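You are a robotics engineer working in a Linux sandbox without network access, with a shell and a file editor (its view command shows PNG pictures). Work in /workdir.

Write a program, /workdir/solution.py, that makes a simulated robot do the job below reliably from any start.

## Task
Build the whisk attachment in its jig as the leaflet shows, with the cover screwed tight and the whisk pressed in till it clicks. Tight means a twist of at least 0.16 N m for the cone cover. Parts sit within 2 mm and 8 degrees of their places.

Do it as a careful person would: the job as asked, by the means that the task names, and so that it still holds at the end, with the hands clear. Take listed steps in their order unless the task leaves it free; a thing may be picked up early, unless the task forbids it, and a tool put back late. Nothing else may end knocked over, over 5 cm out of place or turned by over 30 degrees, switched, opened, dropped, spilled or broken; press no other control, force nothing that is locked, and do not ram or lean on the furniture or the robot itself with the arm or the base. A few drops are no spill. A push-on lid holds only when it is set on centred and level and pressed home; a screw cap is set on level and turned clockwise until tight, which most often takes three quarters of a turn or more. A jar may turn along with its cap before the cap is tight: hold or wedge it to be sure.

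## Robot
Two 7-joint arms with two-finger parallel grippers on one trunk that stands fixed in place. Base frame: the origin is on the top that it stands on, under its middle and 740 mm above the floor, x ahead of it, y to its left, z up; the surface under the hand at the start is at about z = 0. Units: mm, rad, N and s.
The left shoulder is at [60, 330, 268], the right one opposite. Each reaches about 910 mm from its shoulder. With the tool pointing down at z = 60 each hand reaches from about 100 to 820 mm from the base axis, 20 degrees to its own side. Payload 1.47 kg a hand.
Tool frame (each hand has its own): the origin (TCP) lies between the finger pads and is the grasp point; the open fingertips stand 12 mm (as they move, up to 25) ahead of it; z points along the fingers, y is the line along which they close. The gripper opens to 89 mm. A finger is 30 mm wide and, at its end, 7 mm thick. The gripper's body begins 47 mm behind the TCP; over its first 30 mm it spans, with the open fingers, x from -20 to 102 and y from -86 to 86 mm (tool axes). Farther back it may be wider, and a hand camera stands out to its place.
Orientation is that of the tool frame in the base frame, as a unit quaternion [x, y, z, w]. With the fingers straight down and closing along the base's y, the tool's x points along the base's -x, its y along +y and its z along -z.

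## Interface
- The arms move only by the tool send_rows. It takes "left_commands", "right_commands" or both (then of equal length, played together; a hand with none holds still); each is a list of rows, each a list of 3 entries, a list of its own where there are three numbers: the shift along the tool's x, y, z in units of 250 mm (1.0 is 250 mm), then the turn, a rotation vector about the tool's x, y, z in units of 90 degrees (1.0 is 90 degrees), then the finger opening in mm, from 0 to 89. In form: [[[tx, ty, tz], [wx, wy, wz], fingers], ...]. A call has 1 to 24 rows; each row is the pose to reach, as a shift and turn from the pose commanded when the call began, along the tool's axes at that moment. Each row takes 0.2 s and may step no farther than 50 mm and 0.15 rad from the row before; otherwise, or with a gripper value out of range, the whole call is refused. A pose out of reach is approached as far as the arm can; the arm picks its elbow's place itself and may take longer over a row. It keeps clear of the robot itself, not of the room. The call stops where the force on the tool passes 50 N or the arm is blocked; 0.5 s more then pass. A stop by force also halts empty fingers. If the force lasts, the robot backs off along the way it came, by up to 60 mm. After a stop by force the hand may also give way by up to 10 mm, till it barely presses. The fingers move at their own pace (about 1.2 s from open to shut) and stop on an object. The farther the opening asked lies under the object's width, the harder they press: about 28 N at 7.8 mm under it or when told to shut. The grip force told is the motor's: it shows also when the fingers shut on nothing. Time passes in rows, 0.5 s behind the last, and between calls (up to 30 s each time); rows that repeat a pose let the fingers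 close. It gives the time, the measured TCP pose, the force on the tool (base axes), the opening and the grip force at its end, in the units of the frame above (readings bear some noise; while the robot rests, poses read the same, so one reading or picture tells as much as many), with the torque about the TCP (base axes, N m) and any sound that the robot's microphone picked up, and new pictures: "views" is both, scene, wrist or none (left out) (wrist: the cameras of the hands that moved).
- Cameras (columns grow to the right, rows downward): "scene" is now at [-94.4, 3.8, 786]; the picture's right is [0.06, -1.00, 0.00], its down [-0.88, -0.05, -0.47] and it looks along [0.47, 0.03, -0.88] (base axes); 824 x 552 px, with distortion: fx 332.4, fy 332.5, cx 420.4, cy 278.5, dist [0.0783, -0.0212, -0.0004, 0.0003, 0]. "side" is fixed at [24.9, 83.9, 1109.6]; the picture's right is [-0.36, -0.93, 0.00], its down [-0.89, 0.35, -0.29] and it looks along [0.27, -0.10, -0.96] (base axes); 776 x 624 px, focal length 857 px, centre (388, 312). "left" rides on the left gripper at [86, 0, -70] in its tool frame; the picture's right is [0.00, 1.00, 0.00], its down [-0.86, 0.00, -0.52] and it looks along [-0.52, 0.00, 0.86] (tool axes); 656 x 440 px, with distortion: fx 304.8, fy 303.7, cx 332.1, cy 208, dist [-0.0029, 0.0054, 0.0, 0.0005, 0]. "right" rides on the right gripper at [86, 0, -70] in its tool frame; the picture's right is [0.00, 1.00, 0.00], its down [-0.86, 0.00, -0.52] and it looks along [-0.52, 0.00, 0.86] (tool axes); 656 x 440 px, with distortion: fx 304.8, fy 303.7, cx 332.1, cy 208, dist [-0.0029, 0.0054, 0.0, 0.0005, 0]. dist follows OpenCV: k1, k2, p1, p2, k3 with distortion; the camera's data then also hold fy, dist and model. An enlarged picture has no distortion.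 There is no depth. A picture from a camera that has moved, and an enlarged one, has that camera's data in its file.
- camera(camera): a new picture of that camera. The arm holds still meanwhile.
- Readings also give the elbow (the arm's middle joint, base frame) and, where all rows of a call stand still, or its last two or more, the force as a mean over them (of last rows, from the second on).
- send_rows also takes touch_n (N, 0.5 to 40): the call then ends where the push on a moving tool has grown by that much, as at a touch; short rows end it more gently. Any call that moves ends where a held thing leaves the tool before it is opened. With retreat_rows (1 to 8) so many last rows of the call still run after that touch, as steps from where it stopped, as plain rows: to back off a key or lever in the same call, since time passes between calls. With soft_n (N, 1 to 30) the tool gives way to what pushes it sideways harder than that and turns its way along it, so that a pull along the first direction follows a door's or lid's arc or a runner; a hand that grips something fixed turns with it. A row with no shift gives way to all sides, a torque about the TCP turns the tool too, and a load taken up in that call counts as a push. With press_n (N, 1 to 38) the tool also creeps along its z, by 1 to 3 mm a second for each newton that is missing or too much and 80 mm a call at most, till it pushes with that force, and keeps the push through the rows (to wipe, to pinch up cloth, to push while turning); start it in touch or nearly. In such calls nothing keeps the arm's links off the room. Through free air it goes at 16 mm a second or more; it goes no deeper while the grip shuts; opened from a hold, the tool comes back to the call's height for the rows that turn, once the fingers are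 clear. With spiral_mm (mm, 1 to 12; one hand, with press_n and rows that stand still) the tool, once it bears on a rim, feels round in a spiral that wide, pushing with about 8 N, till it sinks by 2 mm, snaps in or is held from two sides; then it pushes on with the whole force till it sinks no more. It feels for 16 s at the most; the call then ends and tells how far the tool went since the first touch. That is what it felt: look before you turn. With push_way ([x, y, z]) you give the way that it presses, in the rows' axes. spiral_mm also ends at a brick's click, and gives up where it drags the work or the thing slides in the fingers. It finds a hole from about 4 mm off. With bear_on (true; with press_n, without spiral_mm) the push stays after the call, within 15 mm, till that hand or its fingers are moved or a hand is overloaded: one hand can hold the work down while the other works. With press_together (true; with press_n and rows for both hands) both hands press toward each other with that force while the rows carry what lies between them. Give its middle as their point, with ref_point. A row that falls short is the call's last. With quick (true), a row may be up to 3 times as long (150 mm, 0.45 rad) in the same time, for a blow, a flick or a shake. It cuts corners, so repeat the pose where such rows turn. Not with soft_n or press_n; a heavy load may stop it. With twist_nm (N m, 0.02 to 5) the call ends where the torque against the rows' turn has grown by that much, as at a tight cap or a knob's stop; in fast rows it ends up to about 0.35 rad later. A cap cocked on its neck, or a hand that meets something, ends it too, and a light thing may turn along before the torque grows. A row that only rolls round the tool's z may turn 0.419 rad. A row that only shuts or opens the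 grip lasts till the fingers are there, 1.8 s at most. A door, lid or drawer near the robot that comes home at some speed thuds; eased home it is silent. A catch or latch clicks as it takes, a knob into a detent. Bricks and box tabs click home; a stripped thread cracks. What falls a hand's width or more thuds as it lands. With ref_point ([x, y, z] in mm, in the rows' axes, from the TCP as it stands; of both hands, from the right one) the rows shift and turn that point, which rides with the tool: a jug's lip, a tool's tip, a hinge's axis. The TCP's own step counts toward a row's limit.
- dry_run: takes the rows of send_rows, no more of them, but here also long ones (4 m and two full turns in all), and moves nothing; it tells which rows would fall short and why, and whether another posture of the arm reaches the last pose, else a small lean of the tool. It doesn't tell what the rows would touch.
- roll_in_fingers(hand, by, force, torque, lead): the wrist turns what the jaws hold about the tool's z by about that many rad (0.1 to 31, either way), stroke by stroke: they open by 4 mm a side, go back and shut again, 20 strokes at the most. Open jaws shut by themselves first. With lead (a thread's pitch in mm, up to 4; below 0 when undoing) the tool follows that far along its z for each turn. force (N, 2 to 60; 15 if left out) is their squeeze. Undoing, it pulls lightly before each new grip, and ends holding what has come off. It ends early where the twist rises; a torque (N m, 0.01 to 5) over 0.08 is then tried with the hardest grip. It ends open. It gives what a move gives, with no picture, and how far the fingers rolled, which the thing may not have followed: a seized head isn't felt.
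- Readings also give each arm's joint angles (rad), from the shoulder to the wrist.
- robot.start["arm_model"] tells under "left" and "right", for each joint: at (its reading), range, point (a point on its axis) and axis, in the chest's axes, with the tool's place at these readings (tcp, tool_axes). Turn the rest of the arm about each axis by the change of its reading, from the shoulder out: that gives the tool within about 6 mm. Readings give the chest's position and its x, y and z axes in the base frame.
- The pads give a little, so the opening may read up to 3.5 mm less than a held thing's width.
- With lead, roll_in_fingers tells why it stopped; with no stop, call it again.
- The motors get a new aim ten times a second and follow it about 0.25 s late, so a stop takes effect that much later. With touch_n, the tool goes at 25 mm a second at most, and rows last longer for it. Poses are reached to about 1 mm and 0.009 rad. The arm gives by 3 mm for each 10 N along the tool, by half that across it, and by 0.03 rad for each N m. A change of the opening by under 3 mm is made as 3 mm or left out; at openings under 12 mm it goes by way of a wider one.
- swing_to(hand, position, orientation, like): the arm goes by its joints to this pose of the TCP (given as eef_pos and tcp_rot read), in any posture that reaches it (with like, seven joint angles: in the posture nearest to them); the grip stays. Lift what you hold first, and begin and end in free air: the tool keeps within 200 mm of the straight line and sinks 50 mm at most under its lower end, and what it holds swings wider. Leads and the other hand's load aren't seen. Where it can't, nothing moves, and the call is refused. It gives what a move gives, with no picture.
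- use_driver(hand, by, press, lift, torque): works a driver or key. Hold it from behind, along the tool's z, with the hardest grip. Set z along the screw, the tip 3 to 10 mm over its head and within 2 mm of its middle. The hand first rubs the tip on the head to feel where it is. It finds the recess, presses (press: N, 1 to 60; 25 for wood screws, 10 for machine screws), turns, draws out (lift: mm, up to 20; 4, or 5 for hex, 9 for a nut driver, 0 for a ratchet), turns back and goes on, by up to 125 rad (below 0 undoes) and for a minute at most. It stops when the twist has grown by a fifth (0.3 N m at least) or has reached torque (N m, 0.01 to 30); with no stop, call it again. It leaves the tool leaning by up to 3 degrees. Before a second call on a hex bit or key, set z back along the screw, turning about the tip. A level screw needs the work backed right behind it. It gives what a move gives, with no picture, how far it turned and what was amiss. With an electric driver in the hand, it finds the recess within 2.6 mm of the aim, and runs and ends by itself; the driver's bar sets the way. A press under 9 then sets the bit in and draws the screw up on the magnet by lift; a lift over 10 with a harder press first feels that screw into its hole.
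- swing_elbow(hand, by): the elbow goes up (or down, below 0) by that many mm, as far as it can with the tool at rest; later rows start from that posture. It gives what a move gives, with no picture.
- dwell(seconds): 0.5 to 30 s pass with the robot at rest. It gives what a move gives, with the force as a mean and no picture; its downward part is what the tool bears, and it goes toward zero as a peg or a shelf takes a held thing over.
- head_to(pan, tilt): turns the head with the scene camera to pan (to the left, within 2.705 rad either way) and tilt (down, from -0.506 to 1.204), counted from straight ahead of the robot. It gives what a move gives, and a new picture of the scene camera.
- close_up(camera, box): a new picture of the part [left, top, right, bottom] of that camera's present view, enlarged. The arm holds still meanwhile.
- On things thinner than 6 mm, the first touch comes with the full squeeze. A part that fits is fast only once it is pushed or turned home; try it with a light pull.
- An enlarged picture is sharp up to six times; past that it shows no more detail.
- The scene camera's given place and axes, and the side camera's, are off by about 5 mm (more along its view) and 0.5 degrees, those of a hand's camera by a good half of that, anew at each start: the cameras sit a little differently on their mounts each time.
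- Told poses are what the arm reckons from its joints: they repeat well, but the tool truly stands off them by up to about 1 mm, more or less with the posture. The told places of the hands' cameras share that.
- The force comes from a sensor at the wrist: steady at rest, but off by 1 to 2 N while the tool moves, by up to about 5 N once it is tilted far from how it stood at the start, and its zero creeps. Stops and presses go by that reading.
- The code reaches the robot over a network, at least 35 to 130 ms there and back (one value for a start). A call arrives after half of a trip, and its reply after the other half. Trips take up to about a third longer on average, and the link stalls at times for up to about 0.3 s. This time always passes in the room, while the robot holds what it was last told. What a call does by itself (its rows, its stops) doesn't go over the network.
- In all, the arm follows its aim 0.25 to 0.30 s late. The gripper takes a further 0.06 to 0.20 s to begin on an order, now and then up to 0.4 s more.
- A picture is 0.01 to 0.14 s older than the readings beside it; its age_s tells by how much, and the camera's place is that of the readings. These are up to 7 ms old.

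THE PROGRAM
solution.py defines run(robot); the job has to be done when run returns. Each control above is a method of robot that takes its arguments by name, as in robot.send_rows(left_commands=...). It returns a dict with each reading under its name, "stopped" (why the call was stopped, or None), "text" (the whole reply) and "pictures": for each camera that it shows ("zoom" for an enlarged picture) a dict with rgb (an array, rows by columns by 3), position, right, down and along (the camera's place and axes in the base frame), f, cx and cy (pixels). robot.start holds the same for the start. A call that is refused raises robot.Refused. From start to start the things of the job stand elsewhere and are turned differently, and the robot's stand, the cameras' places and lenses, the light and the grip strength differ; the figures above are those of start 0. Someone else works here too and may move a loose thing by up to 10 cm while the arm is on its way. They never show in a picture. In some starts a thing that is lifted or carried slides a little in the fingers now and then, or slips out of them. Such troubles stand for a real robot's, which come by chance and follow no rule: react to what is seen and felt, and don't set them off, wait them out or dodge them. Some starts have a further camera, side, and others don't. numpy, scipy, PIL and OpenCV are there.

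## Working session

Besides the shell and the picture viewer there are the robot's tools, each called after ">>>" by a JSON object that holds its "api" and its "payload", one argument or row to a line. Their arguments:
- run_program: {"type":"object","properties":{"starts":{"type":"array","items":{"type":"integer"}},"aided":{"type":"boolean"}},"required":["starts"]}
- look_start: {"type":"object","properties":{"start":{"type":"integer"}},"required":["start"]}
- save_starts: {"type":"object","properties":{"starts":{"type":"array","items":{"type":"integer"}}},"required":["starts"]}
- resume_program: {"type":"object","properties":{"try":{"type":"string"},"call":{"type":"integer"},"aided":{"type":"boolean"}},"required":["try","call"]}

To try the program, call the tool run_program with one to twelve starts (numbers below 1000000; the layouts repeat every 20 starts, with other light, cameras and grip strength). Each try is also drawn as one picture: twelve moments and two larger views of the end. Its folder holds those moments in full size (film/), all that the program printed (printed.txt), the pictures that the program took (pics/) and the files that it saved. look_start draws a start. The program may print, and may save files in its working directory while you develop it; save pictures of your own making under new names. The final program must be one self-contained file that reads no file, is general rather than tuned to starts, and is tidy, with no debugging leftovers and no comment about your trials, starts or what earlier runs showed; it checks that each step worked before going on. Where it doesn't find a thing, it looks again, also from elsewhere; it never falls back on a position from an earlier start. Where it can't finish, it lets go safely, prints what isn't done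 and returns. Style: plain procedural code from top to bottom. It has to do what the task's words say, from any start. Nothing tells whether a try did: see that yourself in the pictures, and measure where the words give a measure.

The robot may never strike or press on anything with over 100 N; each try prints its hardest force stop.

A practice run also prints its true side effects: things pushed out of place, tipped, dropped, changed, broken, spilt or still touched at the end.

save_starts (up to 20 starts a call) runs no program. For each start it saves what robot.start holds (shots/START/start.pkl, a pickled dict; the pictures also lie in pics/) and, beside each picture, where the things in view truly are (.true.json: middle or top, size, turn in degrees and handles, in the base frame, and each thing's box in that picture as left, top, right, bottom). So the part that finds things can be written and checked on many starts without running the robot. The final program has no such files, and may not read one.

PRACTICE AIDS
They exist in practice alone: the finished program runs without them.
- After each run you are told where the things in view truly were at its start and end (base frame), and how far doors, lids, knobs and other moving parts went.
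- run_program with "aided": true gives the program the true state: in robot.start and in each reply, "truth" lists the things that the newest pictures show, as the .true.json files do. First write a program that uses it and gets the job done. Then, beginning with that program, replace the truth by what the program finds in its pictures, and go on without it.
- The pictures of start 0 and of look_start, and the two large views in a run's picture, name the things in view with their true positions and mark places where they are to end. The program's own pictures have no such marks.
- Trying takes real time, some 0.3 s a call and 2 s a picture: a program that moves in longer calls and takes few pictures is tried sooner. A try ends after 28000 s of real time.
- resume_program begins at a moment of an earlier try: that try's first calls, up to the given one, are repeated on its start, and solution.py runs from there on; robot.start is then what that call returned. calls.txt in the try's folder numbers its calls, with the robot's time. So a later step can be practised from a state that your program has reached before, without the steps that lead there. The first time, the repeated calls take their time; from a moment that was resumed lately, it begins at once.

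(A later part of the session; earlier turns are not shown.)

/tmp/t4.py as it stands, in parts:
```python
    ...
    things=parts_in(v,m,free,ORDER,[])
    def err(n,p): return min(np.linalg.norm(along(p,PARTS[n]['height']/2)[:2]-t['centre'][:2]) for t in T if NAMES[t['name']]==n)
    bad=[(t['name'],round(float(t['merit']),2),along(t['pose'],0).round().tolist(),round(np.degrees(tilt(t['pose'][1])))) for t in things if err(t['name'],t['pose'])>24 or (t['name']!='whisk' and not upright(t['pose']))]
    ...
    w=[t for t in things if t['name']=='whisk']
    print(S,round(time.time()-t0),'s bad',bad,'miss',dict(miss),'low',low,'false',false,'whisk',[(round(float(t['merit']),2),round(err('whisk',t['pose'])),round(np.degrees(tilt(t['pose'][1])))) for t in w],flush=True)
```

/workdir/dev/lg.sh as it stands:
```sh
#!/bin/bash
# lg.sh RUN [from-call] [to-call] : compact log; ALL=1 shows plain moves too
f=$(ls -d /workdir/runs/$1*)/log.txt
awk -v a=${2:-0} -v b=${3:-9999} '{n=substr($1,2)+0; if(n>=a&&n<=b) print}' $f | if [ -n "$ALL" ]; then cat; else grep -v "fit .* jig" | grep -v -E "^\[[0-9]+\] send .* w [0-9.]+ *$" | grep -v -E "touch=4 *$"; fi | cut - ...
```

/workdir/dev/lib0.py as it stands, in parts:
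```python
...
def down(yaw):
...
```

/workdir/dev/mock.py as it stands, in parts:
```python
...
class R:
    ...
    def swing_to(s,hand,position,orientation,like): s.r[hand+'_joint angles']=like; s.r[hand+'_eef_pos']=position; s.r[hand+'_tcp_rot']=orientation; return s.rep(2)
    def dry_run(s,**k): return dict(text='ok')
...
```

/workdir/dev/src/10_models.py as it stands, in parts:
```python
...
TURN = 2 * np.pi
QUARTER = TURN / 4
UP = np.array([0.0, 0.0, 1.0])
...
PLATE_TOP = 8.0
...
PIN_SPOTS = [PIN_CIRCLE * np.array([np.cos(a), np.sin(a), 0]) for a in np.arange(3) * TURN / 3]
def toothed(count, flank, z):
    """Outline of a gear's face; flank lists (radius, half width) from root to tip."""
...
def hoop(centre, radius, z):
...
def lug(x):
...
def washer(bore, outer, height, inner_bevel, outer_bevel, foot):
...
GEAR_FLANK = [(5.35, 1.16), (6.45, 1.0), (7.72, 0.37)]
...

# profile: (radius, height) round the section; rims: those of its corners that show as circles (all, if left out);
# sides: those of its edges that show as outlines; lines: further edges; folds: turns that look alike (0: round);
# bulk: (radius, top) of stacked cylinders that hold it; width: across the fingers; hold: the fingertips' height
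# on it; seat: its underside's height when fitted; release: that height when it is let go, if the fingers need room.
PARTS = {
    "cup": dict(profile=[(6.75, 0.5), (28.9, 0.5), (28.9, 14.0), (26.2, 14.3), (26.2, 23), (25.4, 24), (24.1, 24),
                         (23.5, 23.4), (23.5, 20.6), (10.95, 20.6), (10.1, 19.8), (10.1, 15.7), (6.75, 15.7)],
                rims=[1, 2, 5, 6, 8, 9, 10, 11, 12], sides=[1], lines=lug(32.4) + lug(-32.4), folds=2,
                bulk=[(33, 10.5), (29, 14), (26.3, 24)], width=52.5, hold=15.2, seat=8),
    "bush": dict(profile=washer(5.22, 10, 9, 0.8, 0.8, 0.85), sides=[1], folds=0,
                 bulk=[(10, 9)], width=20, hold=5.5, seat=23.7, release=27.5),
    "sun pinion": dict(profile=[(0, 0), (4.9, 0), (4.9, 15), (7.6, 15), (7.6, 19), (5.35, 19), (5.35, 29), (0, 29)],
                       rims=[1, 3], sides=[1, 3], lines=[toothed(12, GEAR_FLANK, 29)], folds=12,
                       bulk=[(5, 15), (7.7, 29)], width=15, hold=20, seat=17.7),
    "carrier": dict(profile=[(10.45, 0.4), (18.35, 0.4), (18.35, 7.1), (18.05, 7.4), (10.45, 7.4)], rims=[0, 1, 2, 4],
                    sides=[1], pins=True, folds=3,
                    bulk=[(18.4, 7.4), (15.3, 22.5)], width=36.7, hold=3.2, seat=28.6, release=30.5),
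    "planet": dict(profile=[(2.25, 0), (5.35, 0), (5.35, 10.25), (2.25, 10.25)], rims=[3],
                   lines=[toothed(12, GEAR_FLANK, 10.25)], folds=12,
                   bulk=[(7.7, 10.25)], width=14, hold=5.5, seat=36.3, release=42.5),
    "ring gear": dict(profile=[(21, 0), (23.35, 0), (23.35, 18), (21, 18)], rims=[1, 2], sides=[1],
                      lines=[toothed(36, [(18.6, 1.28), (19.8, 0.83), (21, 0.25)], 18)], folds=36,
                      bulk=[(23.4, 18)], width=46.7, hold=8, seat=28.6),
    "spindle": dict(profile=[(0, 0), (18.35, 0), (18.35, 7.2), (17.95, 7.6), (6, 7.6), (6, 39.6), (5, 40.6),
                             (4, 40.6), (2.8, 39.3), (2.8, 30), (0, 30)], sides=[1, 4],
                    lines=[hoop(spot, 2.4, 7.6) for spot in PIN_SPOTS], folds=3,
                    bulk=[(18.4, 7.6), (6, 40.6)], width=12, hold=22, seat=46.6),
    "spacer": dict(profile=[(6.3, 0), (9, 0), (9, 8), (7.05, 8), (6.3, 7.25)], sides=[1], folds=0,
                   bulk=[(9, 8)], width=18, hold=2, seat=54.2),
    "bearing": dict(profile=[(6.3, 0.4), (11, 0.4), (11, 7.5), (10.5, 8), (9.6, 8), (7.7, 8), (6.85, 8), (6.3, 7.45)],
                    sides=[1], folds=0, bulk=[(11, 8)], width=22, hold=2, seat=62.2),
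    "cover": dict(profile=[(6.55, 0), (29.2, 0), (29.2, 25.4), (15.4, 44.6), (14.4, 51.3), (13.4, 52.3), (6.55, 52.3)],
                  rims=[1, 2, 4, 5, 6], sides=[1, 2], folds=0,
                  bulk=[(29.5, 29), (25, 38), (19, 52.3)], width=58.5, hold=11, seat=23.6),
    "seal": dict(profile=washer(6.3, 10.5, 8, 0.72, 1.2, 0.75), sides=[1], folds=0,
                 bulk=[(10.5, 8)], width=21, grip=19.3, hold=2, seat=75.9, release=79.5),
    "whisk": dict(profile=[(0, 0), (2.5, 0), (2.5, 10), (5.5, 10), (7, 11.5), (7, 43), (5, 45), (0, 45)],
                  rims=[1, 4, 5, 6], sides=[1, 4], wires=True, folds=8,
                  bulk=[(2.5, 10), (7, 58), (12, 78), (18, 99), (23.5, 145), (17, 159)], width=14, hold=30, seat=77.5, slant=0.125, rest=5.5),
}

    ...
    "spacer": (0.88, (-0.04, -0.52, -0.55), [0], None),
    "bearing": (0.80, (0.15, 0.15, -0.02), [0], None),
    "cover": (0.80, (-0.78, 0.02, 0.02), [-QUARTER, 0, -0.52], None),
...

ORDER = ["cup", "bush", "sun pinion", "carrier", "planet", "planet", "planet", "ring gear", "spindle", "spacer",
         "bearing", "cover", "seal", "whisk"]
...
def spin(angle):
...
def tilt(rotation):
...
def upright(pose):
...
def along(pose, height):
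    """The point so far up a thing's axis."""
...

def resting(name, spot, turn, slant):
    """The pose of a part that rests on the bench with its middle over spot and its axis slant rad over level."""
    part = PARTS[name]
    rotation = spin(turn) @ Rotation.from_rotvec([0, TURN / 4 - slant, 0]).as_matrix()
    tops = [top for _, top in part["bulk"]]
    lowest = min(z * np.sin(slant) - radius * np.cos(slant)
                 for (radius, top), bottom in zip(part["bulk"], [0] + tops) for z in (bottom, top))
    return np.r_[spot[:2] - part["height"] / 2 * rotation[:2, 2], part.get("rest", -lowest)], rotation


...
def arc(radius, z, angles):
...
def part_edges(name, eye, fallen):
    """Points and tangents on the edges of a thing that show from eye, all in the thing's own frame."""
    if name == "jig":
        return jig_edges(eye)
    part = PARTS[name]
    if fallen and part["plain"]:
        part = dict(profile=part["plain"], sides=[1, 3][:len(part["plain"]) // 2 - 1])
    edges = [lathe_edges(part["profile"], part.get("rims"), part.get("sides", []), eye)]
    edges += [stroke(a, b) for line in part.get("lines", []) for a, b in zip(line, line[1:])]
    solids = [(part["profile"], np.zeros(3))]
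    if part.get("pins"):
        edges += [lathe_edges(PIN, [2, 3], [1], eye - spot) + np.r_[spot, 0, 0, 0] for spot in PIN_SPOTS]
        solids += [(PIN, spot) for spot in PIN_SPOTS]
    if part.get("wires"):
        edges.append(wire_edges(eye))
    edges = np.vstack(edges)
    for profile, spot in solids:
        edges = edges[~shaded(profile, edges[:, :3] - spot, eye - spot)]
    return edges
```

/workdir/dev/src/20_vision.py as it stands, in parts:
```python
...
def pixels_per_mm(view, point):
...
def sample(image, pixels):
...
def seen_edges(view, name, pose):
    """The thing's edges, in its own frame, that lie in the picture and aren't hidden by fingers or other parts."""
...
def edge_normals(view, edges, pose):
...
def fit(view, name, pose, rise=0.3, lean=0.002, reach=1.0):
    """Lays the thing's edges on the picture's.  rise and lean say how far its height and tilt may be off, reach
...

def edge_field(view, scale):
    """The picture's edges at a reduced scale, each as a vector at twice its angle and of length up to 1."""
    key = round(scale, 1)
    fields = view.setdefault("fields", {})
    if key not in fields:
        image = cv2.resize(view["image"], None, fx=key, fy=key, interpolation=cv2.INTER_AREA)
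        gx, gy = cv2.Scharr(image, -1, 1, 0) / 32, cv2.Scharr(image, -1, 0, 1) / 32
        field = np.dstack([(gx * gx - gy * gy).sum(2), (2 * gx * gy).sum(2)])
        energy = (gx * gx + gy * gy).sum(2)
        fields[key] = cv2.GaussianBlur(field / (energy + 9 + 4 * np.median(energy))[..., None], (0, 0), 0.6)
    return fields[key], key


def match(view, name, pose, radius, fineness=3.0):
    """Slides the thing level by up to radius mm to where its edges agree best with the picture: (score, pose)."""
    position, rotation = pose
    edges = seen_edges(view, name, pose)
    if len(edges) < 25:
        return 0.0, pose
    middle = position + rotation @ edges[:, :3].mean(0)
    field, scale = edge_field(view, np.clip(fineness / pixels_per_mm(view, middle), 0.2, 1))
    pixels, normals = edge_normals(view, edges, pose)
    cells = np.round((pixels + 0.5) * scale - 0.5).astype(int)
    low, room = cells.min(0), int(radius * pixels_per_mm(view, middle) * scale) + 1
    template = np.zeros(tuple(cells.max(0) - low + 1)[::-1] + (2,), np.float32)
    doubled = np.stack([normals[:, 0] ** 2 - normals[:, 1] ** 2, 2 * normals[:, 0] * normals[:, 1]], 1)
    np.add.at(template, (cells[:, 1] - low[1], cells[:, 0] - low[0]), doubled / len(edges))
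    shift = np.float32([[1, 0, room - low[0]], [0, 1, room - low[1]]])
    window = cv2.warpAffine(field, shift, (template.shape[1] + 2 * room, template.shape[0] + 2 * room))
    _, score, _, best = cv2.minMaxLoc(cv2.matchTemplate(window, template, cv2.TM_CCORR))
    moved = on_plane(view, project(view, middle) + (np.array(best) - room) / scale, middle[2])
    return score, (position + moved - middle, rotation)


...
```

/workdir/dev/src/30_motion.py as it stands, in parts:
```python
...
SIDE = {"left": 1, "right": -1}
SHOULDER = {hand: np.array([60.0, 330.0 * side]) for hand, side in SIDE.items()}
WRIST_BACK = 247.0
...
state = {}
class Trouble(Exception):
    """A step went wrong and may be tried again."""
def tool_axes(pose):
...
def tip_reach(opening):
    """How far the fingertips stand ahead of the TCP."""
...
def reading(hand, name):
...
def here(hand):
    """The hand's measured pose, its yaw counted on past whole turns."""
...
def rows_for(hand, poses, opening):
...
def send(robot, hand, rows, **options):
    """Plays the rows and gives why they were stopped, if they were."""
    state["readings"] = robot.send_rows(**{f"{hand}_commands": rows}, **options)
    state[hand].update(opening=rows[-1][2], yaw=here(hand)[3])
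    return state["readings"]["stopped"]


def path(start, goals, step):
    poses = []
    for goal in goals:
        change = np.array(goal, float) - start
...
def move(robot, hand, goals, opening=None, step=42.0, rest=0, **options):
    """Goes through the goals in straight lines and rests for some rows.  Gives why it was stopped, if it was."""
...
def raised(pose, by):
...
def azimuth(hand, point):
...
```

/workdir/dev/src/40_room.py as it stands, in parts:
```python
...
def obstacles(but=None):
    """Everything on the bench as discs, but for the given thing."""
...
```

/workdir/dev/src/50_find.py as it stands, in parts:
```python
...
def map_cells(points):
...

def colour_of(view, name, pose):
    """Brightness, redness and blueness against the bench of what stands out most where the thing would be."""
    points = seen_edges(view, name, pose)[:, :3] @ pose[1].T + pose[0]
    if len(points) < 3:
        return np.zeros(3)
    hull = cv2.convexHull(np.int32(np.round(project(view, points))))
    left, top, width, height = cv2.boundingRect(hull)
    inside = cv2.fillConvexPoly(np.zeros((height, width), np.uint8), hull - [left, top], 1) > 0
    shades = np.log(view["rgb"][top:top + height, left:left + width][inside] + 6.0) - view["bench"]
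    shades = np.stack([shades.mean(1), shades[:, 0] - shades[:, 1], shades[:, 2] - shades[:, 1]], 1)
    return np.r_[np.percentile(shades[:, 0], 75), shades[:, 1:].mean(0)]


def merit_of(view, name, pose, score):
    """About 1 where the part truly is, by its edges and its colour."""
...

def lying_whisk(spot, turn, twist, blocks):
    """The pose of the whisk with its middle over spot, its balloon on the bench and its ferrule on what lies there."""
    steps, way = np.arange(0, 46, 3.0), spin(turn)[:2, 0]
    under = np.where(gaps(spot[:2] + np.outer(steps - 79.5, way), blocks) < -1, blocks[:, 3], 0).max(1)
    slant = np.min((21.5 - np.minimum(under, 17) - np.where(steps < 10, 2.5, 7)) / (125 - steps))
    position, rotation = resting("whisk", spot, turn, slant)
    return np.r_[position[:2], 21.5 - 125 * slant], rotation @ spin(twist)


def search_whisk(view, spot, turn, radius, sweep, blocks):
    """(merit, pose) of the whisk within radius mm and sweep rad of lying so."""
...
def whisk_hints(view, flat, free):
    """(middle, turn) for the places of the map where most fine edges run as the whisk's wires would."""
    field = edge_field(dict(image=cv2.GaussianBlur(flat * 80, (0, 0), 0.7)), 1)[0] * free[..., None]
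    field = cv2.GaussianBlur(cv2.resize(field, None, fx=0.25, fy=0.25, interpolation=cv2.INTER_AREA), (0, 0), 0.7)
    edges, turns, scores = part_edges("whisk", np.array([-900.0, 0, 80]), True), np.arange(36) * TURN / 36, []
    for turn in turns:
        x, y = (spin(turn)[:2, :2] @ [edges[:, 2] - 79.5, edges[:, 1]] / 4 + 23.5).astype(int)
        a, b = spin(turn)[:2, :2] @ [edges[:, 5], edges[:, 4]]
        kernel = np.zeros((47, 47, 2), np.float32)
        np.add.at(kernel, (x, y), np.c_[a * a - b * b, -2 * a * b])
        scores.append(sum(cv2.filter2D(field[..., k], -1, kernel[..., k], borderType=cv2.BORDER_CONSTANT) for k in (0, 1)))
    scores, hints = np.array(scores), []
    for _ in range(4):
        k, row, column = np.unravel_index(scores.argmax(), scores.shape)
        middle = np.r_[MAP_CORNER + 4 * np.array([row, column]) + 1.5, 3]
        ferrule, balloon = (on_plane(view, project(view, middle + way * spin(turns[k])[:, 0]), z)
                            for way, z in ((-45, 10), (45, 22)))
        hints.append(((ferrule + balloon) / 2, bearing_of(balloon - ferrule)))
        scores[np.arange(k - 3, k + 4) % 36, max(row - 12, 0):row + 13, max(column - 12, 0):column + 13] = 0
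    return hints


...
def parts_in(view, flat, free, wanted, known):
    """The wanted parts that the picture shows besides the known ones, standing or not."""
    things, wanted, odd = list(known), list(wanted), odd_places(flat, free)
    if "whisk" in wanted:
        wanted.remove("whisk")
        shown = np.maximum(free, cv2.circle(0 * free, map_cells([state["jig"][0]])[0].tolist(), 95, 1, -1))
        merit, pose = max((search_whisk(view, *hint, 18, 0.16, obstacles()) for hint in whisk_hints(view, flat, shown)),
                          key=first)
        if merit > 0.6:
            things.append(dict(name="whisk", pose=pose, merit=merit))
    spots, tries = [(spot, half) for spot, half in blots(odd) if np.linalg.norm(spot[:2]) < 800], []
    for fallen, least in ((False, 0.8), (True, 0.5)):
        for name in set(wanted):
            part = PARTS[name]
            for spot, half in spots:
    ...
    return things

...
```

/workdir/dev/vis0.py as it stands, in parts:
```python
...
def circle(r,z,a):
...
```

View /workdir/tmp/m.jpg

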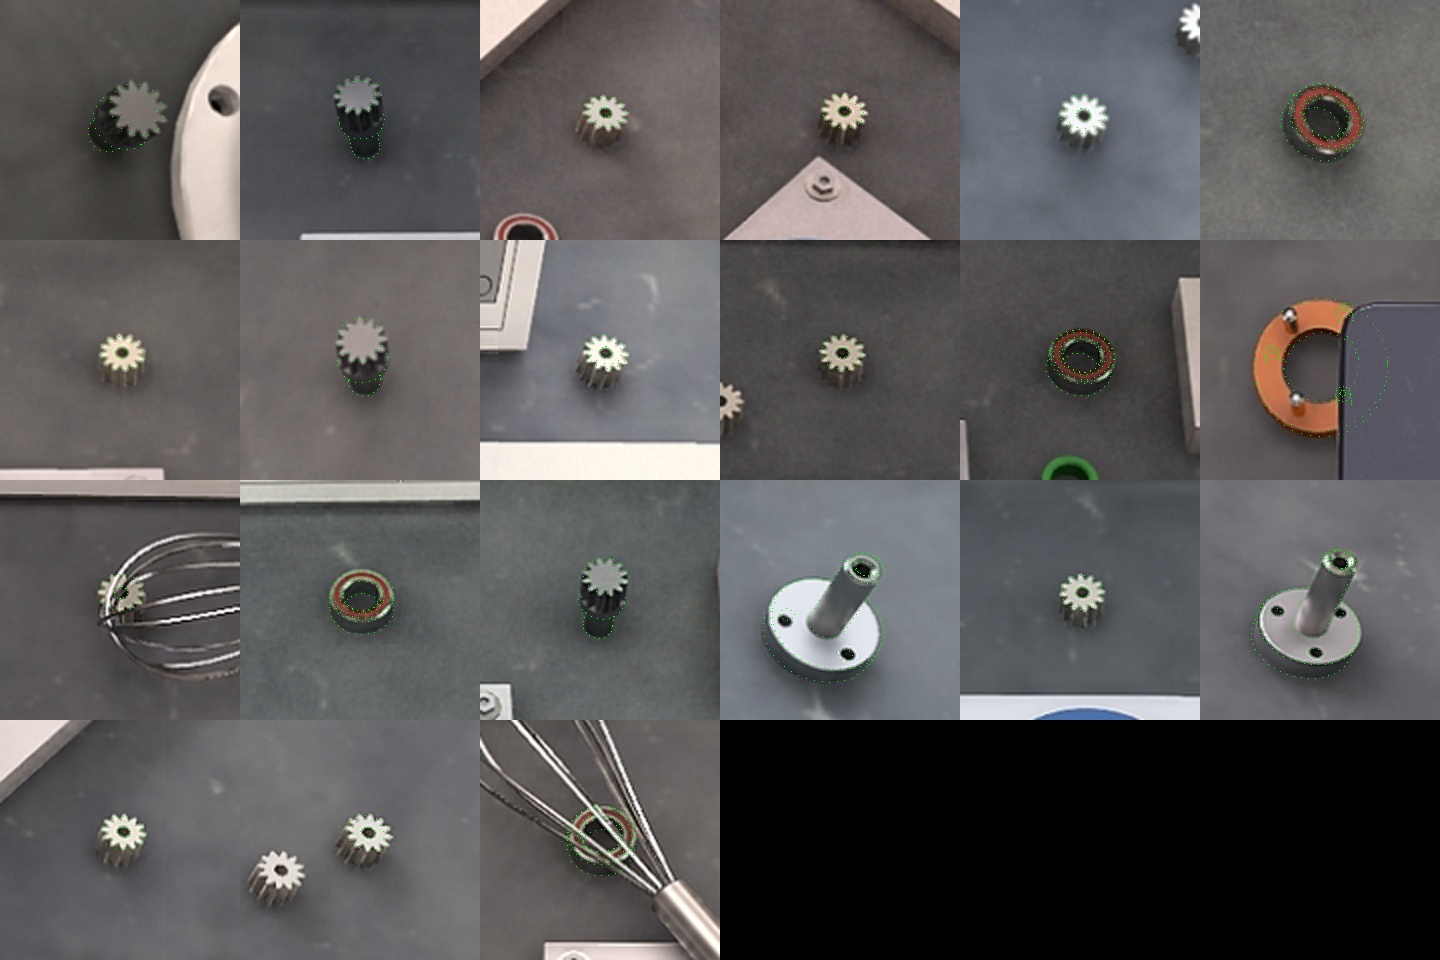

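```bash
cd /workdir && export OMP_NUM_THREADS=1 && python - <<'E'
f='dev/src/50_find.py'; s=open(f).read()
a=s.index('def colour_of'); b=s.index('def lying_whisk')
s=s[:a]+'''def merit_of(view, name, pose):
    """About 1 where the part truly is: by its edges, by its colour and by the plain bench round it."""
    part, edges = PARTS[name], seen_edges(view, name, pose)
    if len(edges) < 25:
        return 0.0
    (pixels, normals), size = edge_normals(view, edges, pose), pixels_per_mm(view, pose[0])
    field, scale = edge_field(view, np.clip(3 / size, 0.2, 1))
    score = np.mean((sample(field, (pixels[None] + 0.5) * scale - 0.5)[0] * doubled(normals)).sum(1))
    hull = cv2.convexHull(np.int32(np.round(pixels)))
    left, top = np.maximum(hull.min((0, 1)) - int(5 * size), 0)
    right, bottom = hull.max((0, 1)) + int(5 * size)
    shades = np.log(view["rgb"][top:bottom, left:right] + 6.0) - view["bench"]
    shades = np.dstack([shades.mean(2), shades[..., 0] - shades[..., 1], shades[..., 2] - shades[..., 1]])
    outside = cv2.fillConvexPoly(np.ones(shades.shape[:2], np.uint8), hull - [left, top], 0)
    outside = cv2.distanceTransform(outside, cv2.DIST_L2, 3) / size
    inner, band = shades[outside == 0], shades[(outside > 2) & (outside < 4.5)]
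    colour = np.r_[np.percentile(inner[:, 0], 75), inner[:, 1:].mean(0)]
    spread = np.r_[0.3, 0.03 + 0.15 * np.abs(part["colour"][1:]).max() * np.ones(2)]
    crowded = np.mean((band[:, 0] > 0.35) | (np.abs(band[:, 1:]).max(1) > 0.25))
    return (min(score / (part["usual"] if upright(pose) else 0.8), 1.1) - 0.8 * crowded
            - 0.03 * np.sum(((colour - part["colour"]) / spread) ** 2))


def search(view, name, spot, radius, slant):
    """(merit, pose): where within radius mm of the spot the part agrees best with the picture at this slant."""
    part = PARTS[name]
    turns = np.arange(24) * TURN / 24
    if abs(slant) == QUARTER:
        turns = np.linspace(0, TURN / max(part["folds"], 1), {0: 1, 2: 6, 3: 8}.get(part["folds"], 4), endpoint=False)
    _, pose = max((match(view, name, resting(name, spot, turn, slant), radius) for turn in turns), key=first)
    if merit_of(view, name, pose) > 0.3:
        pose, _ = fit(view, name, pose)
    return merit_of(view, name, pose), pose


'''+s[b:]
s=s.replace('''    scores, hints = np.array(scores), []
    for _ in range(4):''','''    scores, hints = np.array(scores), []
    for _ in range(8):''')
s=s.replace('''        shown = np.maximum(free, cv2.circle(0 * free, map_cells([state["jig"][0]])[0].tolist(), 95, 1, -1))
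        merit, pose = max((search_whisk(view, *hint, 18, 0.16, obstacles()) for hint in whisk_hints(view, flat, shown)),
                          key=first)
        if merit > 0.6:
            things.append(dict(name="whisk", pose=pose, merit=merit))''','''        shown = cv2.circle(cv2.dilate(free, np.ones((41, 41))), map_cells([state["jig"][0]])[0].tolist(), 95, 1, -1)
        for spot, turn in whisk_hints(view, flat, shown):
            merit, pose = search_whisk(view, spot, turn, 18, 0.16, obstacles())
            view.setdefault("w", []).append((round(merit, 2), spot.round()[:2].tolist(), round(np.degrees(turn))))
            if merit > 0.8:
                things.append(dict(name="whisk", pose=pose, merit=merit))
                break''')
s=s.replace("((False, 0.8), (True, 0.5))","((False, 0.75), (True, 0.5))")
open(f,'w').write(s)
f='dev/src/20_vision.py'; s=open(f).read()
s=s.replace('''    doubled = np.stack([normals[:, 0] ** 2 - normals[:, 1] ** 2, 2 * normals[:, 0] * normals[:, 1]], 1)
''','').replace("doubled / len(edges)","doubled(normals) / len(edges)")
s=s.replace('''def edge_field(view, scale):''','''def doubled(ways):
    """The vectors at twice their angles, so that opposite ones agree."""
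    return np.stack([ways[..., 0] ** 2 - ways[..., 1] ** 2, 2 * ways[..., 0] * ways[..., 1]], -1)


def edge_field(view, scale):''')
open(f,'w').write(s)
f='dev/src/10_models.py'; s=open(f).read()
for n,a,b in (('cup',.70,.68),('bush',.90,.85),('sun pinion',.47,.47),('planet',.42,.38),('spindle',.78,.72),('spacer',.88,.82),('bearing',.80,.72),('cover',.80,.77),('seal',.90,.85)):
    s=s.replace(f'"{n}": ({a:.2f},',f'"{n}": ({b:.2f},')
s=s.replace("(0.15, 0.15, -0.02)","(0.0, 0.17, -0.03)")
open(f,'w').write(s)
E
sed -i "s/for t in T if NAMES\[t\['name'\]\]==n)/for t in T+[dict(name=k,centre=np.array([999.,999])) for k in NAMES] if NAMES[t['name']]==n)/; s/for t in w\],flush/for t in w],v['w'] if len(v['w'])>1 else '',flush/" /tmp/t4.py
(python /tmp/t4.py 23 24 27 28 29 32 33 36 21 22 > /tmp/a.txt 2>&1 & python /tmp/t4.py 26 30 31 34 35 38 39 40 45 57 > /tmp/b.txt 2>&1; wait); cat /tmp/a.txt /tmp/b.txt
```

```text
23 12 s bad [] miss {} low [(0.98, 'cup'), (1.0, 'sun pinion')] false [(0.29, 'sun pinion', 0), (0.25, 'sun pinion', 0)] whisk [(1.2, 8, 87)] 
24 11 s bad [] miss {} low [(0.84, 'sun pinion'), (0.85, 'carrier')] false [(0.27, 'sun pinion', 0), (0.25, 'sun pinion', 0)] whisk [(1.13, 12, 83)] 
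27 12 s bad [] miss {} low [(0.89, 'ring gear'), (0.94, 'cup')] false [(0.31, 'sun pinion', 0), (0.28, 'sun pinion', 0)] whisk [(1.42, 11, 83)] 
28 9 s bad [('carrier', 1.08, [252.0, 403.0, -0.0], 0)] miss {} low [(0.94, 'sun pinion'), (0.96, 'cup')] false [(0.54, 'sun pinion', 0), (0.42, 'sun pinion', 0)] whisk [(1.24, 10, 83)] [(0.68, [413.0, -176.0], 95), (1.24, [500.0, -274.0], -107)]
29 15 s bad [] miss {} low [(0.78, 'planet'), (0.94, 'cup')] false [(0.25, 'sun pinion', 0), (0.23, 'planet', 0)] whisk [(1.27, 13, 83)] 
32 11 s bad [] miss {} low [(0.97, 'sun pinion'), (0.98, 'bearing')] false [(0.55, 'sun pinion', 0), (0.27, 'planet', 0)] whisk [(1.23, 5, 83)] 
33 11 s bad [] miss {} low [(0.94, 'ring gear'), (1.01, 'sun pinion')] false [(0.3, 'sun pinion', 0), (0.27, 'sun pinion', 0)] whisk [(1.23, 14, 87)] 
36 9 s bad [] miss {} low [(0.91, 'cover'), (0.92, 'cup')] false [(0.25, 'sun pinion', 0), (0.22, 'sun pinion', 0)] whisk [(1.16, 6, 83)] 
21 11 s bad [] miss {} low [(0.91, 'ring gear'), (0.94, 'carrier')] false [(0.28, 'sun pinion', 0), (0.26, 'sun pinion', 0)] whisk [(1.06, 8, 83)] 
22 11 s bad [] miss {} low [(0.96, 'planet'), (0.98, 'carrier')] false [(0.29, 'sun pinion', 0), (0.23, 'planet', 0)] whisk [(1.25, 7, 83)] 
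26 14 s bad [] miss {} low [(0.9, 'ring gear'), (0.92, 'planet')] false [(0.45, 'sun pinion', 0), (0.36, 'bearing', 0)] whisk [(1.34, 3, 83)] 
30 12 s bad [] miss {} low [(1.0, 'planet'), (1.01, 'cover')] false [(0.38, 'sun pinion', 0), (0.28, 'sun pinion', 0)] whisk [(1.32, 14, 83)] 
31 12 s bad [] miss {} low [(0.87, 'bearing'), (1.0, 'planet')] false [(0.34, 'sun pinion', 0), (0.29, 'sun pinion', 0)] whisk [(1.2, 2, 83)] 
34 25 s bad [] miss {'carrier': 1, 'planet': 1} low [(0.94, 'sun pinion'), (1.01, 'cup')] false [(0.48, 'planet', 90), (0.32, 'planet', 90)] whisk [(1.23, 9, 83)] 
35 11 s bad [] miss {} low [(1.04, 'cover'), (1.04, 'seal')] false [(0.25, 'sun pinion', 0), (0.25, 'sun pinion', 0)] whisk [(1.37, 3, 83)] 
38 11 s bad [] miss {} low [(0.96, 'bearing'), (0.96, 'sun pinion')] false [(0.29, 'sun pinion', 0), (0.27, 'planet', 0)] whisk [(0.97, 5, 83)] 
39 10 s bad [] miss {} low [(0.91, 'cover'), (0.91, 'cup')] false [(0.29, 'sun pinion', 0), (0.24, 'sun pinion', 0)] whisk [(1.24, 4, 83)] 
40 9 s bad [] miss {} low [(0.98, 'cover'), (1.02, 'bush')] false [(0.47, 'planet', 0), (0.41, 'planet', 0)] whisk [(1.29, 18, 83)] 
45 15 s bad [] miss {} low [(0.88, 'spindle'), (0.94, 'cover')] false [(0.46, 'planet', 0), (0.45, 'sun pinion', 0)] whisk [(1.26, 6, 83)] 
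57 17 s bad [('bearing', 0.69, [24.0, 42.0, 11.0], 90)] miss {} low [(0.69, 'bearing'), (0.98, 'sun pinion')] false [(0.59, 'bearing', 90), (0.33, 'bearing', 90)] whisk [(1.26, 4, 91)] 
```

```bash
cd /workdir && cat dev/x4.py | head -60; dev/lg.sh 019 247 270 | cut -c1-200
```

```text
NAMES = {'gearbox cup': 'cup', 'wide bush': 'bush', 'sun pinion': 'sun pinion', 'planet carrier': 'carrier', 'planet gear': 'planet', 'ring gear': 'ring gear', 'output spindle': 'spindle', 'spacer': 'spacer', 'spindle bearing': 'bearing', 'cone cover': 'cover', 'splash seal': 'seal', 'balloon whisk': 'whisk'}
def survey(robot):
    T = robot.camera(camera='scene')['truth']
    if state['jig'] is None:
        h = [t for t in robot.start['truth'] if t['name'] == 'whisk holder'][0]; R = spin(np.radians(h['yaw'] + 90))
        state['jig'] = (np.r_[(h['centre'] + R @ [-70, 200, 0])[:2], 8], R)
        state['furniture'] = slab((np.array(h['centre']), R), 60, 130, 16)
    state['loose'] = []
    for t in T:
        if t['name'] in NAMES and (np.linalg.norm((t['centre'] - state['jig'][0])[:2]) > 25 or t['name'] == 'balloon whisk'):
            n = NAMES[t['name']]; R = spin(np.radians(t['yaw'])) @ Rotation.from_rotvec([0, np.radians(t['tilt']), 0]).as_matrix()
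            if t['tilt'] < 5: R = np.eye(3)
            elif n != 'whisk': L('lying', t)
            state['loose'].append(dict(name=n, pose=(t['centre'] - R[:, 2]*PARTS[n]['height']/2, R)))
def run(robot):
    begin(robot)
    for hand in SIDE: park(robot, hand)
    survey(robot)
    for hand in SIDE:
        calibrate(robot, hand, state['jig']); L('mount', state[hand]['mount']*[1,1,1,1e3,1e3,1e3], P_(state[hand]['jig'])); park(robot, hand)
    resumed(robot)
def resumed(robot):
    state['readings'] = robot.dwell(seconds=0.5); hand = state['hand']
    def roll(angle, rate, opening, **kw):
        n = int(np.ceil(abs(angle)/rate)); state[hand]['yaw'] = here(hand)[3] - angle/2
        return send(robot, hand, [[[0, 0, 0], [0, 0, (k + 1)*angle/n/(TURN/4)], opening] for k in range(n)], **kw)
    t = time.time()
    for k in range(2):
        roll(5.0, 0.4, 0, press_n=5, twist_nm=0.15); L(reading(hand, 'joint angles')[6], time.time() - t)
        send(robot, hand, still(66, 1)); roll(-5.0, 0.41, 66); send(robot, hand, still(0, 1))
    roll(1.8, 0.4, 0, press_n=5, twist_nm=0.15); L(time.time() - t)
    for k in range(16):
        roll(0.1, 0.05, 0, press_n=5)
        if 'crack' in state['readings']['text'] or reading(hand, 'wrist_torque')[2] > 1.6: break
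    L(time.time() - t)
[247] dwel r 371.7 329.8 -460.1 321.1 y-74.7 l0.0 F -0.5 0.3 0.3 T 0.01 w 88.8 secon=0.5 
[254] send l 381.6 380.1 -0.1 59.7 y-19.6 l0.2 F -1.9 1.8 4.2 T 0.03 w 58.4 press=5 twist=0.15 
[254] turned 5.0 0.0 [0.08, -0.06, 0.03]
[259] send l 392.7 379.2 0.3 56.0 y-19.6 l-0.0 F -2.1 -0.5 3.9 T 0.04 w 58.4 press=5 twist=0.15 
[259] turned 10.01 0.01 [0.14, -0.09, 0.04]
[264] send l 403.9 379.8 -0.1 56.6 y134.7 l-0.2 F -0.5 1.0 1.0 T -0.18 w 58.8 press=5 twist=0.15 stopped in row 18 (left hand): the torque grew by the amount asked; the commanded pose is now the measu
[264] turned 12.32 0.01 [0.01, -0.11, -0.18]
[265] send l 404.9 379.8 -0.4 56.6 y130.7 l-0.0 F -2.1 2.4 4.9 T 0.24 w 58.8 press=5 
[266] send l 405.9 379.8 -0.4 56.5 y126.5 l-0.1 F -2.4 2.2 5.1 T 0.27 w 58.8 press=5 
[269]   fit 1 cover 380.1 0.2 23.6 y0.0 t0.0 s 0.82
[269] MARK cover tight
```

```bash
cd /workdir && export OMP_NUM_THREADS=1 && grep -h "left the tool" runs/*/log.txt runs/*/printed.txt | head -2 | cut -c1-400; python - <<'E'
f='dev/src/10_models.py'; s=open(f).read()
a=s.index("# profile: (radius"); b=s.index("ORDER = [")
s=s[:a]+'''# profile: (radius, height) round the section; rims: those of its corners that show as circles (all, if left out);
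# sides: those of its edges that show as outlines; lines: further edges; plain: its profile as seen from the side;
# folds: turns that look alike (0: round); bulk: (radius, top) of stacked cylinders that hold it.
SHAPES = {
    "cup": dict(profile=[(6.75, 0.5), (28.9, 0.5), (28.9, 14.0), (26.2, 14.3), (26.2, 23), (25.4, 24), (24.1, 24),
                         (23.5, 23.4), (23.5, 20.6), (10.95, 20.6), (10.1, 19.8), (10.1, 15.7), (6.75, 15.7)],
                rims=[0, 1, 2, 5, 6, 8, 9, 10, 11, 12], sides=[1], lines=lug(32.4) + lug(-32.4), folds=2,
                bulk=[(33, 10.5), (29, 14), (26.3, 24)]),
    "bush": dict(profile=washer(5.22, 10, 9, 0.8, 0.8, 0.85), sides=[1], folds=0, bulk=[(10, 9)]),
    "sun pinion": dict(profile=[(0, 0), (4.9, 0), (4.9, 15), (7.6, 15), (7.6, 19), (5.35, 19), (5.35, 29), (0, 29)],
                       rims=[1, 3], sides=[1, 3], lines=[toothed(12, GEAR_FLANK, 29)], folds=12,
                       plain=[(0, 0), (4.9, 0), (4.9, 15), (7.6, 15), (7.6, 29), (0, 29)], bulk=[(5, 15), (7.7, 29)]),
    "carrier": dict(profile=[(10.45, 0.4), (18.35, 0.4), (18.35, 7.1), (18.05, 7.4), (10.45, 7.4)], rims=[0, 1, 2, 4],
                    sides=[1], pins=True, folds=3, bulk=[(18.4, 7.4), (15.3, 22.5)]),
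    "planet": dict(profile=[(2.25, 0), (5.35, 0), (5.35, 10.25), (2.25, 10.25)], rims=[3],
                   lines=[toothed(12, GEAR_FLANK, 10.25)], folds=12,
                   plain=[(2.25, 0), (7.5, 0), (7.5, 10.25), (2.25, 10.25)], bulk=[(7.7, 10.25)]),
    "ring gear": dict(profile=[(21, 0), (23.35, 0), (23.35, 18), (21, 18)], rims=[1, 2], sides=[1],
                      lines=[toothed(36, [(18.6, 1.28), (19.8, 0.83), (21, 0.25)], 18)], folds=36,
                      plain=[(19.5, 0), (23.35, 0), (23.35, 18), (19.5, 18)], bulk=[(23.4, 18)]),
    "spindle": dict(profile=[(0, 0), (18.35, 0), (18.35, 7.2), (17.95, 7.6), (6, 7.6), (6, 39.6), (5, 40.6),
                             (4, 40.6), (2.8, 39.3), (2.8, 30), (0, 30)], sides=[1, 4],
                    lines=[hoop(spot, 2.4, 7.6) for spot in PIN_SPOTS], folds=3, bulk=[(18.4, 7.6), (6, 40.6)]),
    "spacer": dict(profile=[(6.3, 0), (9, 0), (9, 8), (7.05, 8), (6.3, 7.25)], sides=[1], folds=0, bulk=[(9, 8)]),
    "bearing": dict(profile=[(6.3, 0.4), (11, 0.4), (11, 7.5), (10.5, 8), (9.6, 8), (7.7, 8), (6.85, 8), (6.3, 7.45)],
                    sides=[1], folds=0, bulk=[(11, 8)]),
    "cover": dict(profile=[(6.55, 0), (29.2, 0), (29.2, 25.4), (15.4, 44.6), (14.4, 51.3), (13.4, 52.3), (6.55, 52.3)],
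                  rims=[1, 2, 4, 5, 6], sides=[1, 2], folds=0, bulk=[(29.5, 29), (25, 38), (19, 52.3)]),
    "seal": dict(profile=washer(6.3, 10.5, 8, 0.72, 1.2, 0.75), sides=[1], folds=0, bulk=[(10.5, 8)]),
    "whisk": dict(profile=[(0, 0), (2.5, 0), (2.5, 10), (5.5, 10), (7, 11.5), (7, 43), (5, 45), (0, 45)],
                  rims=[1, 4, 5, 6], sides=[1, 4], wires=True, folds=8,
                  bulk=[(2.5, 10), (7, 58), (12, 78), (18, 99), (23.5, 145), (17, 159)]),
}

# usual: how well its edges agree with a picture from afar; colour: its brightness, redness and blueness against the
# bench; slants: the angles of its axis over level at which it can rest when it doesn't stand.
LOOKS = {
    "cup": dict(usual=0.68, colour=(-0.47, 0.04, 0.0), slants=[-QUARTER, 0]),
    "bush": dict(usual=0.85, colour=(0.1, 0.32, -0.53), slants=[0]),
    "sun pinion": dict(usual=0.47, colour=(0.3, 0.01, 0.0), slants=[-QUARTER, 0]),
    "carrier": dict(usual=0.6, colour=(0.13, 0.44, -0.42), slants=[-QUARTER, 0, -0.3]),
    "planet": dict(usual=0.38, colour=(0.66, 0.05, -0.08), slants=[0]),
    "ring gear": dict(usual=0.6, colour=(-0.26, -0.43, -0.03), slants=[0]),
    "spindle": dict(usual=0.72, colour=(0.6, 0.03, -0.01), slants=[-0.36]),
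    "spacer": dict(usual=0.82, colour=(-0.04, -0.52, -0.55), slants=[0]),
    "bearing": dict(usual=0.72, colour=(0.0, 0.17, -0.03), slants=[0]),
    "cover": dict(usual=0.77, colour=(-0.78, 0.02, 0.02), slants=[-QUARTER, 0, -0.52]),
    "seal": dict(usual=0.85, colour=(-0.19, 0.85, -0.07), slants=[0]),
    "whisk": dict(usual=0.45),
}

# width: across the fingers; hold: the fingertips' height on it when it stands; waist: where it is taken when it
# doesn't; grip: the opening for a soft part; seat: its underside's height when fitted; release: that height when it
# is let go, where the fingers need room; thread: that height before it is screwed down.
HANDLING = {
    "cup": dict(width=52.5, hold=15.2, waist=7, seat=8),
    "bush": dict(width=20, hold=5.5, waist=4.5, seat=23.7, release=27.5),
    "sun pinion": dict(width=15, hold=20, waist=22, seat=17.7),
    "carrier": dict(width=36.7, hold=3.2, waist=4, seat=28.6, release=30.5),
    "planet": dict(width=14, hold=5.5, waist=5, seat=36.3, release=42.5),
    "ring gear": dict(width=46.7, hold=8, waist=9, seat=28.6),
    "spindle": dict(width=12, hold=22, waist=25, seat=46.6),
    "spacer": dict(width=18, hold=2, waist=4, seat=54.2),
    "bearing": dict(width=22, hold=2, waist=4, seat=62.2),
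    "cover": dict(width=58.5, hold=11, waist=12, seat=23.6, thread=30),
    "seal": dict(width=21, grip=19.3, hold=2, waist=4, seat=75.9, release=79.5),
    "whisk": dict(width=14, waist=26, seat=76),
}

PARTS = {name: dict(shape, **LOOKS[name], **HANDLING[name], radius=max(shape["bulk"])[0], height=shape["bulk"][-1][1])
         for name, shape in SHAPES.items()}

'''+s[b:]
s=s.replace('if fallen and part["plain"]:','if fallen and "plain" in part:')
s=s.replace('''part.get("rest", -lowest)], rotation''','''-lowest], rotation''').replace("TURN / 4 - slant","QUARTER - slant")
s=s.replace('''def resting(name''','''def middle_of(name, pose):
    return along(pose, PARTS[name]["height"] / 2)


def resting(name''')
open(f,'w').write(s)

f='dev/src/30_motion.py'; s=open(f).read()
s=s.replace('''    state[hand].update(opening=rows[-1][2], yaw=here(hand)[3])
    return state["readings"]["stopped"]
''','''    state[hand].update(opening=rows[-1][2], yaw=here(hand)[3])
    stopped, held = state["readings"]["stopped"], state[hand]["held"]
    if held and ("left the tool" in (stopped or "") or reading(hand, "width") < PARTS[held["name"]]["width"] - 5):
        state[hand]["held"] = None
        raise Trouble(f"the {held['name']} slipped out of the fingers")
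    return stopped
''')
s=s.replace("TURN / 4","QUARTER").replace("(QUARTER)","QUARTER")
open(f,'w').write(s)
E
cat > dev/src/40_room.py <<'E'


# ---------------------------------------------------------------- keeping clear of things

# Joint angles for the parked hand: with the elbow out of the head camera's view, and ready for work.
FOLDED = [0.9, -1.0, -0.75, 2.2, -0.65, 1.75, -1.6]
READY = [-0.45, -0.62, 0, 2.33, 0, 1.43, -2.29]
BODY_POINTS = np.array([(x, y, -47) for x in (-20, 0, 20) for y in np.linspace(-66, 66, 11)]
                       + [(x, y, -47) for x in np.linspace(36, 102, 6) for y in np.linspace(-36, 36, 7)]
                       + [(42 * np.cos(a), 64 * np.sin(a), z) for a in np.arange(16) * TURN / 16
                          for z in (-77, -165, -260)])


def discs(name, pose):
    """Rows of (x, y, radius, top): upright cylinders that together hold the thing."""
    slant, bottom, rows = np.sin(tilt(pose[1])), 0.0, []
    for radius, top in PARTS[name]["bulk"]:
        for height in np.linspace(bottom, top, 2 + int((top - bottom) * slant / 8)):
            point = along(pose, height)
            rows.append([point[0], point[1], radius, point[2] + radius * slant])
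        bottom = top
    return np.array(rows)


def slab(pose, length, width, top):
    spots = np.array([(x, y, 0) for x in np.linspace(-1, 1, int(length / 12)) * (length / 2 - 7)
                      for y in np.linspace(-1, 1, int(width / 12)) * (width / 2 - 7)]) @ pose[1].T + pose[0]
    return np.c_[spots[:, :2], np.tile([9, top], (len(spots), 1))]


def jig_discs(jig):
    nuts = [[*(jig[0] + jig[1] @ [37 * x, 51 * y, 0])[:2], 6, PLATE_TOP + 4] for x in (-1, 1) for y in (-1, 1)]
    return np.vstack([slab(jig, 95, 123, PLATE_TOP), [[*jig[0][:2], 37, PLATE_TOP + 8]], nuts])


def obstacles(but=None):
    """Everything on the bench as discs, but for the given thing."""
    things = [thing for thing in state["loose"] + state["fitted"] if thing is not but]
    return np.vstack([state["furniture"]] + [discs(thing["name"], thing["pose"]) for thing in things])


def stack_top():
    return max([PLATE_TOP + 8] + [discs(thing["name"], thing["pose"])[:, 3].max() for thing in state["fitted"]])


def finger_points(opening):
    gap, tip = opening / 2, tip_reach(opening)
    return np.array([(x, side * (gap + out), tip - back) for x in np.linspace(-15, 15, 5) for side in (-1, 1)
                     for out, back in ((0, 0), (7, 0), (13, 10), (14, 25), (15, 42), (25, 52), (36, 62))])


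def hand_points(pose, opening, held=None):
    """Points on the outside of the hand at this pose, and of what it holds."""
    points = [finger_points(opening), BODY_POINTS]
    if held:
        (position, rotation), bottom = held["pose"], 0.0
        for radius, top in PARTS[held["name"]]["bulk"]:
            angles = np.linspace(0, TURN, int(8 + radius / 2), endpoint=False)
            for r, z in ((radius, bottom), (radius, (bottom + top) / 2), (radius, top), (radius / 2, bottom)):
                points.append(arc(r, z, angles)[:, :3] @ rotation.T + position)
            bottom = top
    return np.vstack(points) @ tool_axes(pose).T + pose[:3]


def gaps(points, blocks):
    """Level distances from each point to each disc."""
    return np.hypot(points[:, :1] - blocks[:, 0], points[:, 1:2] - blocks[:, 1]) - blocks[:, 2]


def apart(some, others):
    """The least level distance between two sets of discs."""
    return (gaps(some, others) - some[:, 2:3]).min(initial=999)


def clearance(points, blocks):
    """The least level distance from the points to a disc that reaches up to them."""
    return np.where(points[:, 2:] < blocks[:, 3] + 1, gaps(points, blocks), 99).min(initial=99)


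def lift_needed(points, blocks, margin):
    """How far the points must rise to pass over the bench and all discs within margin of them."""
    return np.where(gaps(points, blocks) < margin, blocks[:, 3] - points[:, 2:], -999).max(initial=-points[:, 2].min())


def lifted_clear(hand, pose, opening, by):
    """The pose, raised if need be till the hand and what it holds are so far over the things near them."""
    return raised(pose, max(0, lift_needed(hand_points(pose, opening, state[hand]["held"]), obstacles(), 10) + by))


def wrist_spot(pose):
    return pose[:2] - WRIST_BACK * tool_axes(pose)[:2, 2]


def trunk_room(points):
    """The least level distance from the points to the robot's mast and the feet of its arms."""
    return gaps(points, np.array([[0, 0, 30], *([*base, 63] for base in SHOULDER.values())])).min()


def arm_room(hand, pose):
    """Roughly how far (mm) the pose lies inside what the arm can do; below 0 it is outside."""
    wrist = wrist_spot(pose)
    stretch = np.linalg.norm(wrist - SHOULDER[hand])
    return min(stretch - 195, 725 - stretch - 0.6 * max(pose[2] - 100, 0), np.linalg.norm(wrist) - 75,
               np.linalg.norm(wrist - SHOULDER[OTHER[hand]]) - 135, trunk_room(hand_points(pose, 40)))


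def route(hand, goal, step, delay=0.0):
    """Poses from here to the goal, with the wrist on a curve round the shoulder.  The hand does its turning with the
    fingers down, and begins it after the share delay of the way (below 0: ends it that much early)."""
    ends = (here(hand), goal)
    radii = [np.linalg.norm(wrist_spot(pose) - SHOULDER[hand]) for pose in ends]
    angles = [azimuth(hand, wrist_spot(pose)) for pose in ends]
    turns = np.array([[pose[3] - angle, pose[4]] for pose, angle in zip(ends, angles)])
    if np.ptp(turns[:, 0]) > 0.5:
        turns = np.array([turns[0], turns[0] * [1, 0], turns[1] * [1, 0], turns[1]])
    turned = np.r_[0, np.linalg.norm(np.diff(turns, axis=0), axis=1).cumsum()]
    length = np.hypot(np.ptp(radii), max(radii) * np.ptp(angles))
    count = int(max(length / step, turned[-1] / 0.125 / (1 - abs(delay)))) + 1
    progress = (np.linspace(0, 1, count + 1) - max(delay, 0)) / (1 - abs(delay)) * turned[-1]
    radii, angles, poses = (np.linspace(*pair, count + 1) for pair in (radii, angles, ends))
    poses[:, 3], poses[:, 4] = np.interp(progress, turned, turns[:, 0]) + angles, np.interp(progress, turned, turns[:, 1])
    for pose, radius, angle in zip(poses, radii, angles):
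        pose[:2] += SHOULDER[hand] + radius * spin(angle)[:2, 0] - wrist_spot(pose)
    return poses


def travel(robot, hand, goal, opening=None, rest=2):
    """Takes the hand to the goal over whatever stands between: high and brisk when empty, low when it carries."""
    held, blocks = state[hand]["held"], obstacles()
    width = reading(hand, "width") if held else max(reading(hand, "width"), opening or 0)
    poses = max((route(hand, goal, 30 if held else 40, delay) for delay in (0, 0.5, -0.5)),
                key=lambda poses: min(20, *(trunk_room(hand_points(pose, width, held)) for pose in poses)))
    floor = np.array([pose[2] + lift_needed(hand_points(pose, width, held), blocks, 14) for pose in poses])
    floor = floor + 12 if held else np.maximum(floor + 25, 105)
    floor = np.array([floor[max(k - 1, 0):k + 2].max() for k in range(len(floor))])
    steps = np.arange(len(poses))
    lowest = np.maximum(poses[0, 2] - 14 * steps, goal[2] - 22 * steps[::-1]) if held else poses[:, 2]
    poses[:, 2] = np.maximum(floor, lowest)
    stopped = move(robot, hand, [*poses, goal], opening, rest=rest, step=46)
    if stopped:
        raise Trouble(stopped)
    if np.abs((here(hand) - goal) * [1, 1, 1, 100, 100]).max() > 1.5:
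        move(robot, hand, [goal], rest=rest)
    if np.abs((here(hand) - goal) * [1, 1, 1, 100, 100]).max() > 4:
        raise Trouble("the arm didn't get to its place")


def in_reach(robot, hand, goal, opening):
    """Asks the robot whether the arm gets to the goal and the space over it, unless that is plain."""
    if arm_room(hand, goal) > 70 and abs(goal[4]) < 0.1:
        return True
    poses = route(hand, raised(goal, 70), 60)
    poses = [*poses[np.unique(np.linspace(1, len(poses) - 1, 16).astype(int))], raised(goal, 35), goal]
    return "short" not in robot.dry_run(**{f"{hand}_commands": rows_for(hand, poses, opening)})["text"]


def park(robot, hand, posture=None):
    """Takes the empty hand up and aside and, if one is given, the arm into that posture."""
    goal = np.array([330, 460 * SIDE[hand], 320, 1.3 * SIDE[hand], 0])
    if np.linalg.norm(here(hand)[:3] - goal[:3]) > 20:
        travel(robot, hand, goal, rest=0)
    if posture and np.abs(reading(hand, "joint angles") - posture)[:3].max() > 0.3:
        turn = Rotation.from_matrix(tool_axes(goal)).as_quat().tolist()
        state["readings"] = robot.swing_to(hand=hand, position=goal[:3].tolist(), orientation=turn, like=posture)
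E
sed -i 's/^SHOULDER = {hand/OTHER = {"left": "right", "right": "left"}\nSHOULDER = {hand/' dev/src/30_motion.py
```

```text
[25] send r 40.4 [242.0, -43.3, 98.1] y-13.3 l0.6 F [-0.2, -0.1, -0.4] Tz 0.01 w 24.7  stopped in row 5 (right hand): the held thing left the tool; the commanded pose is now the measured one
```

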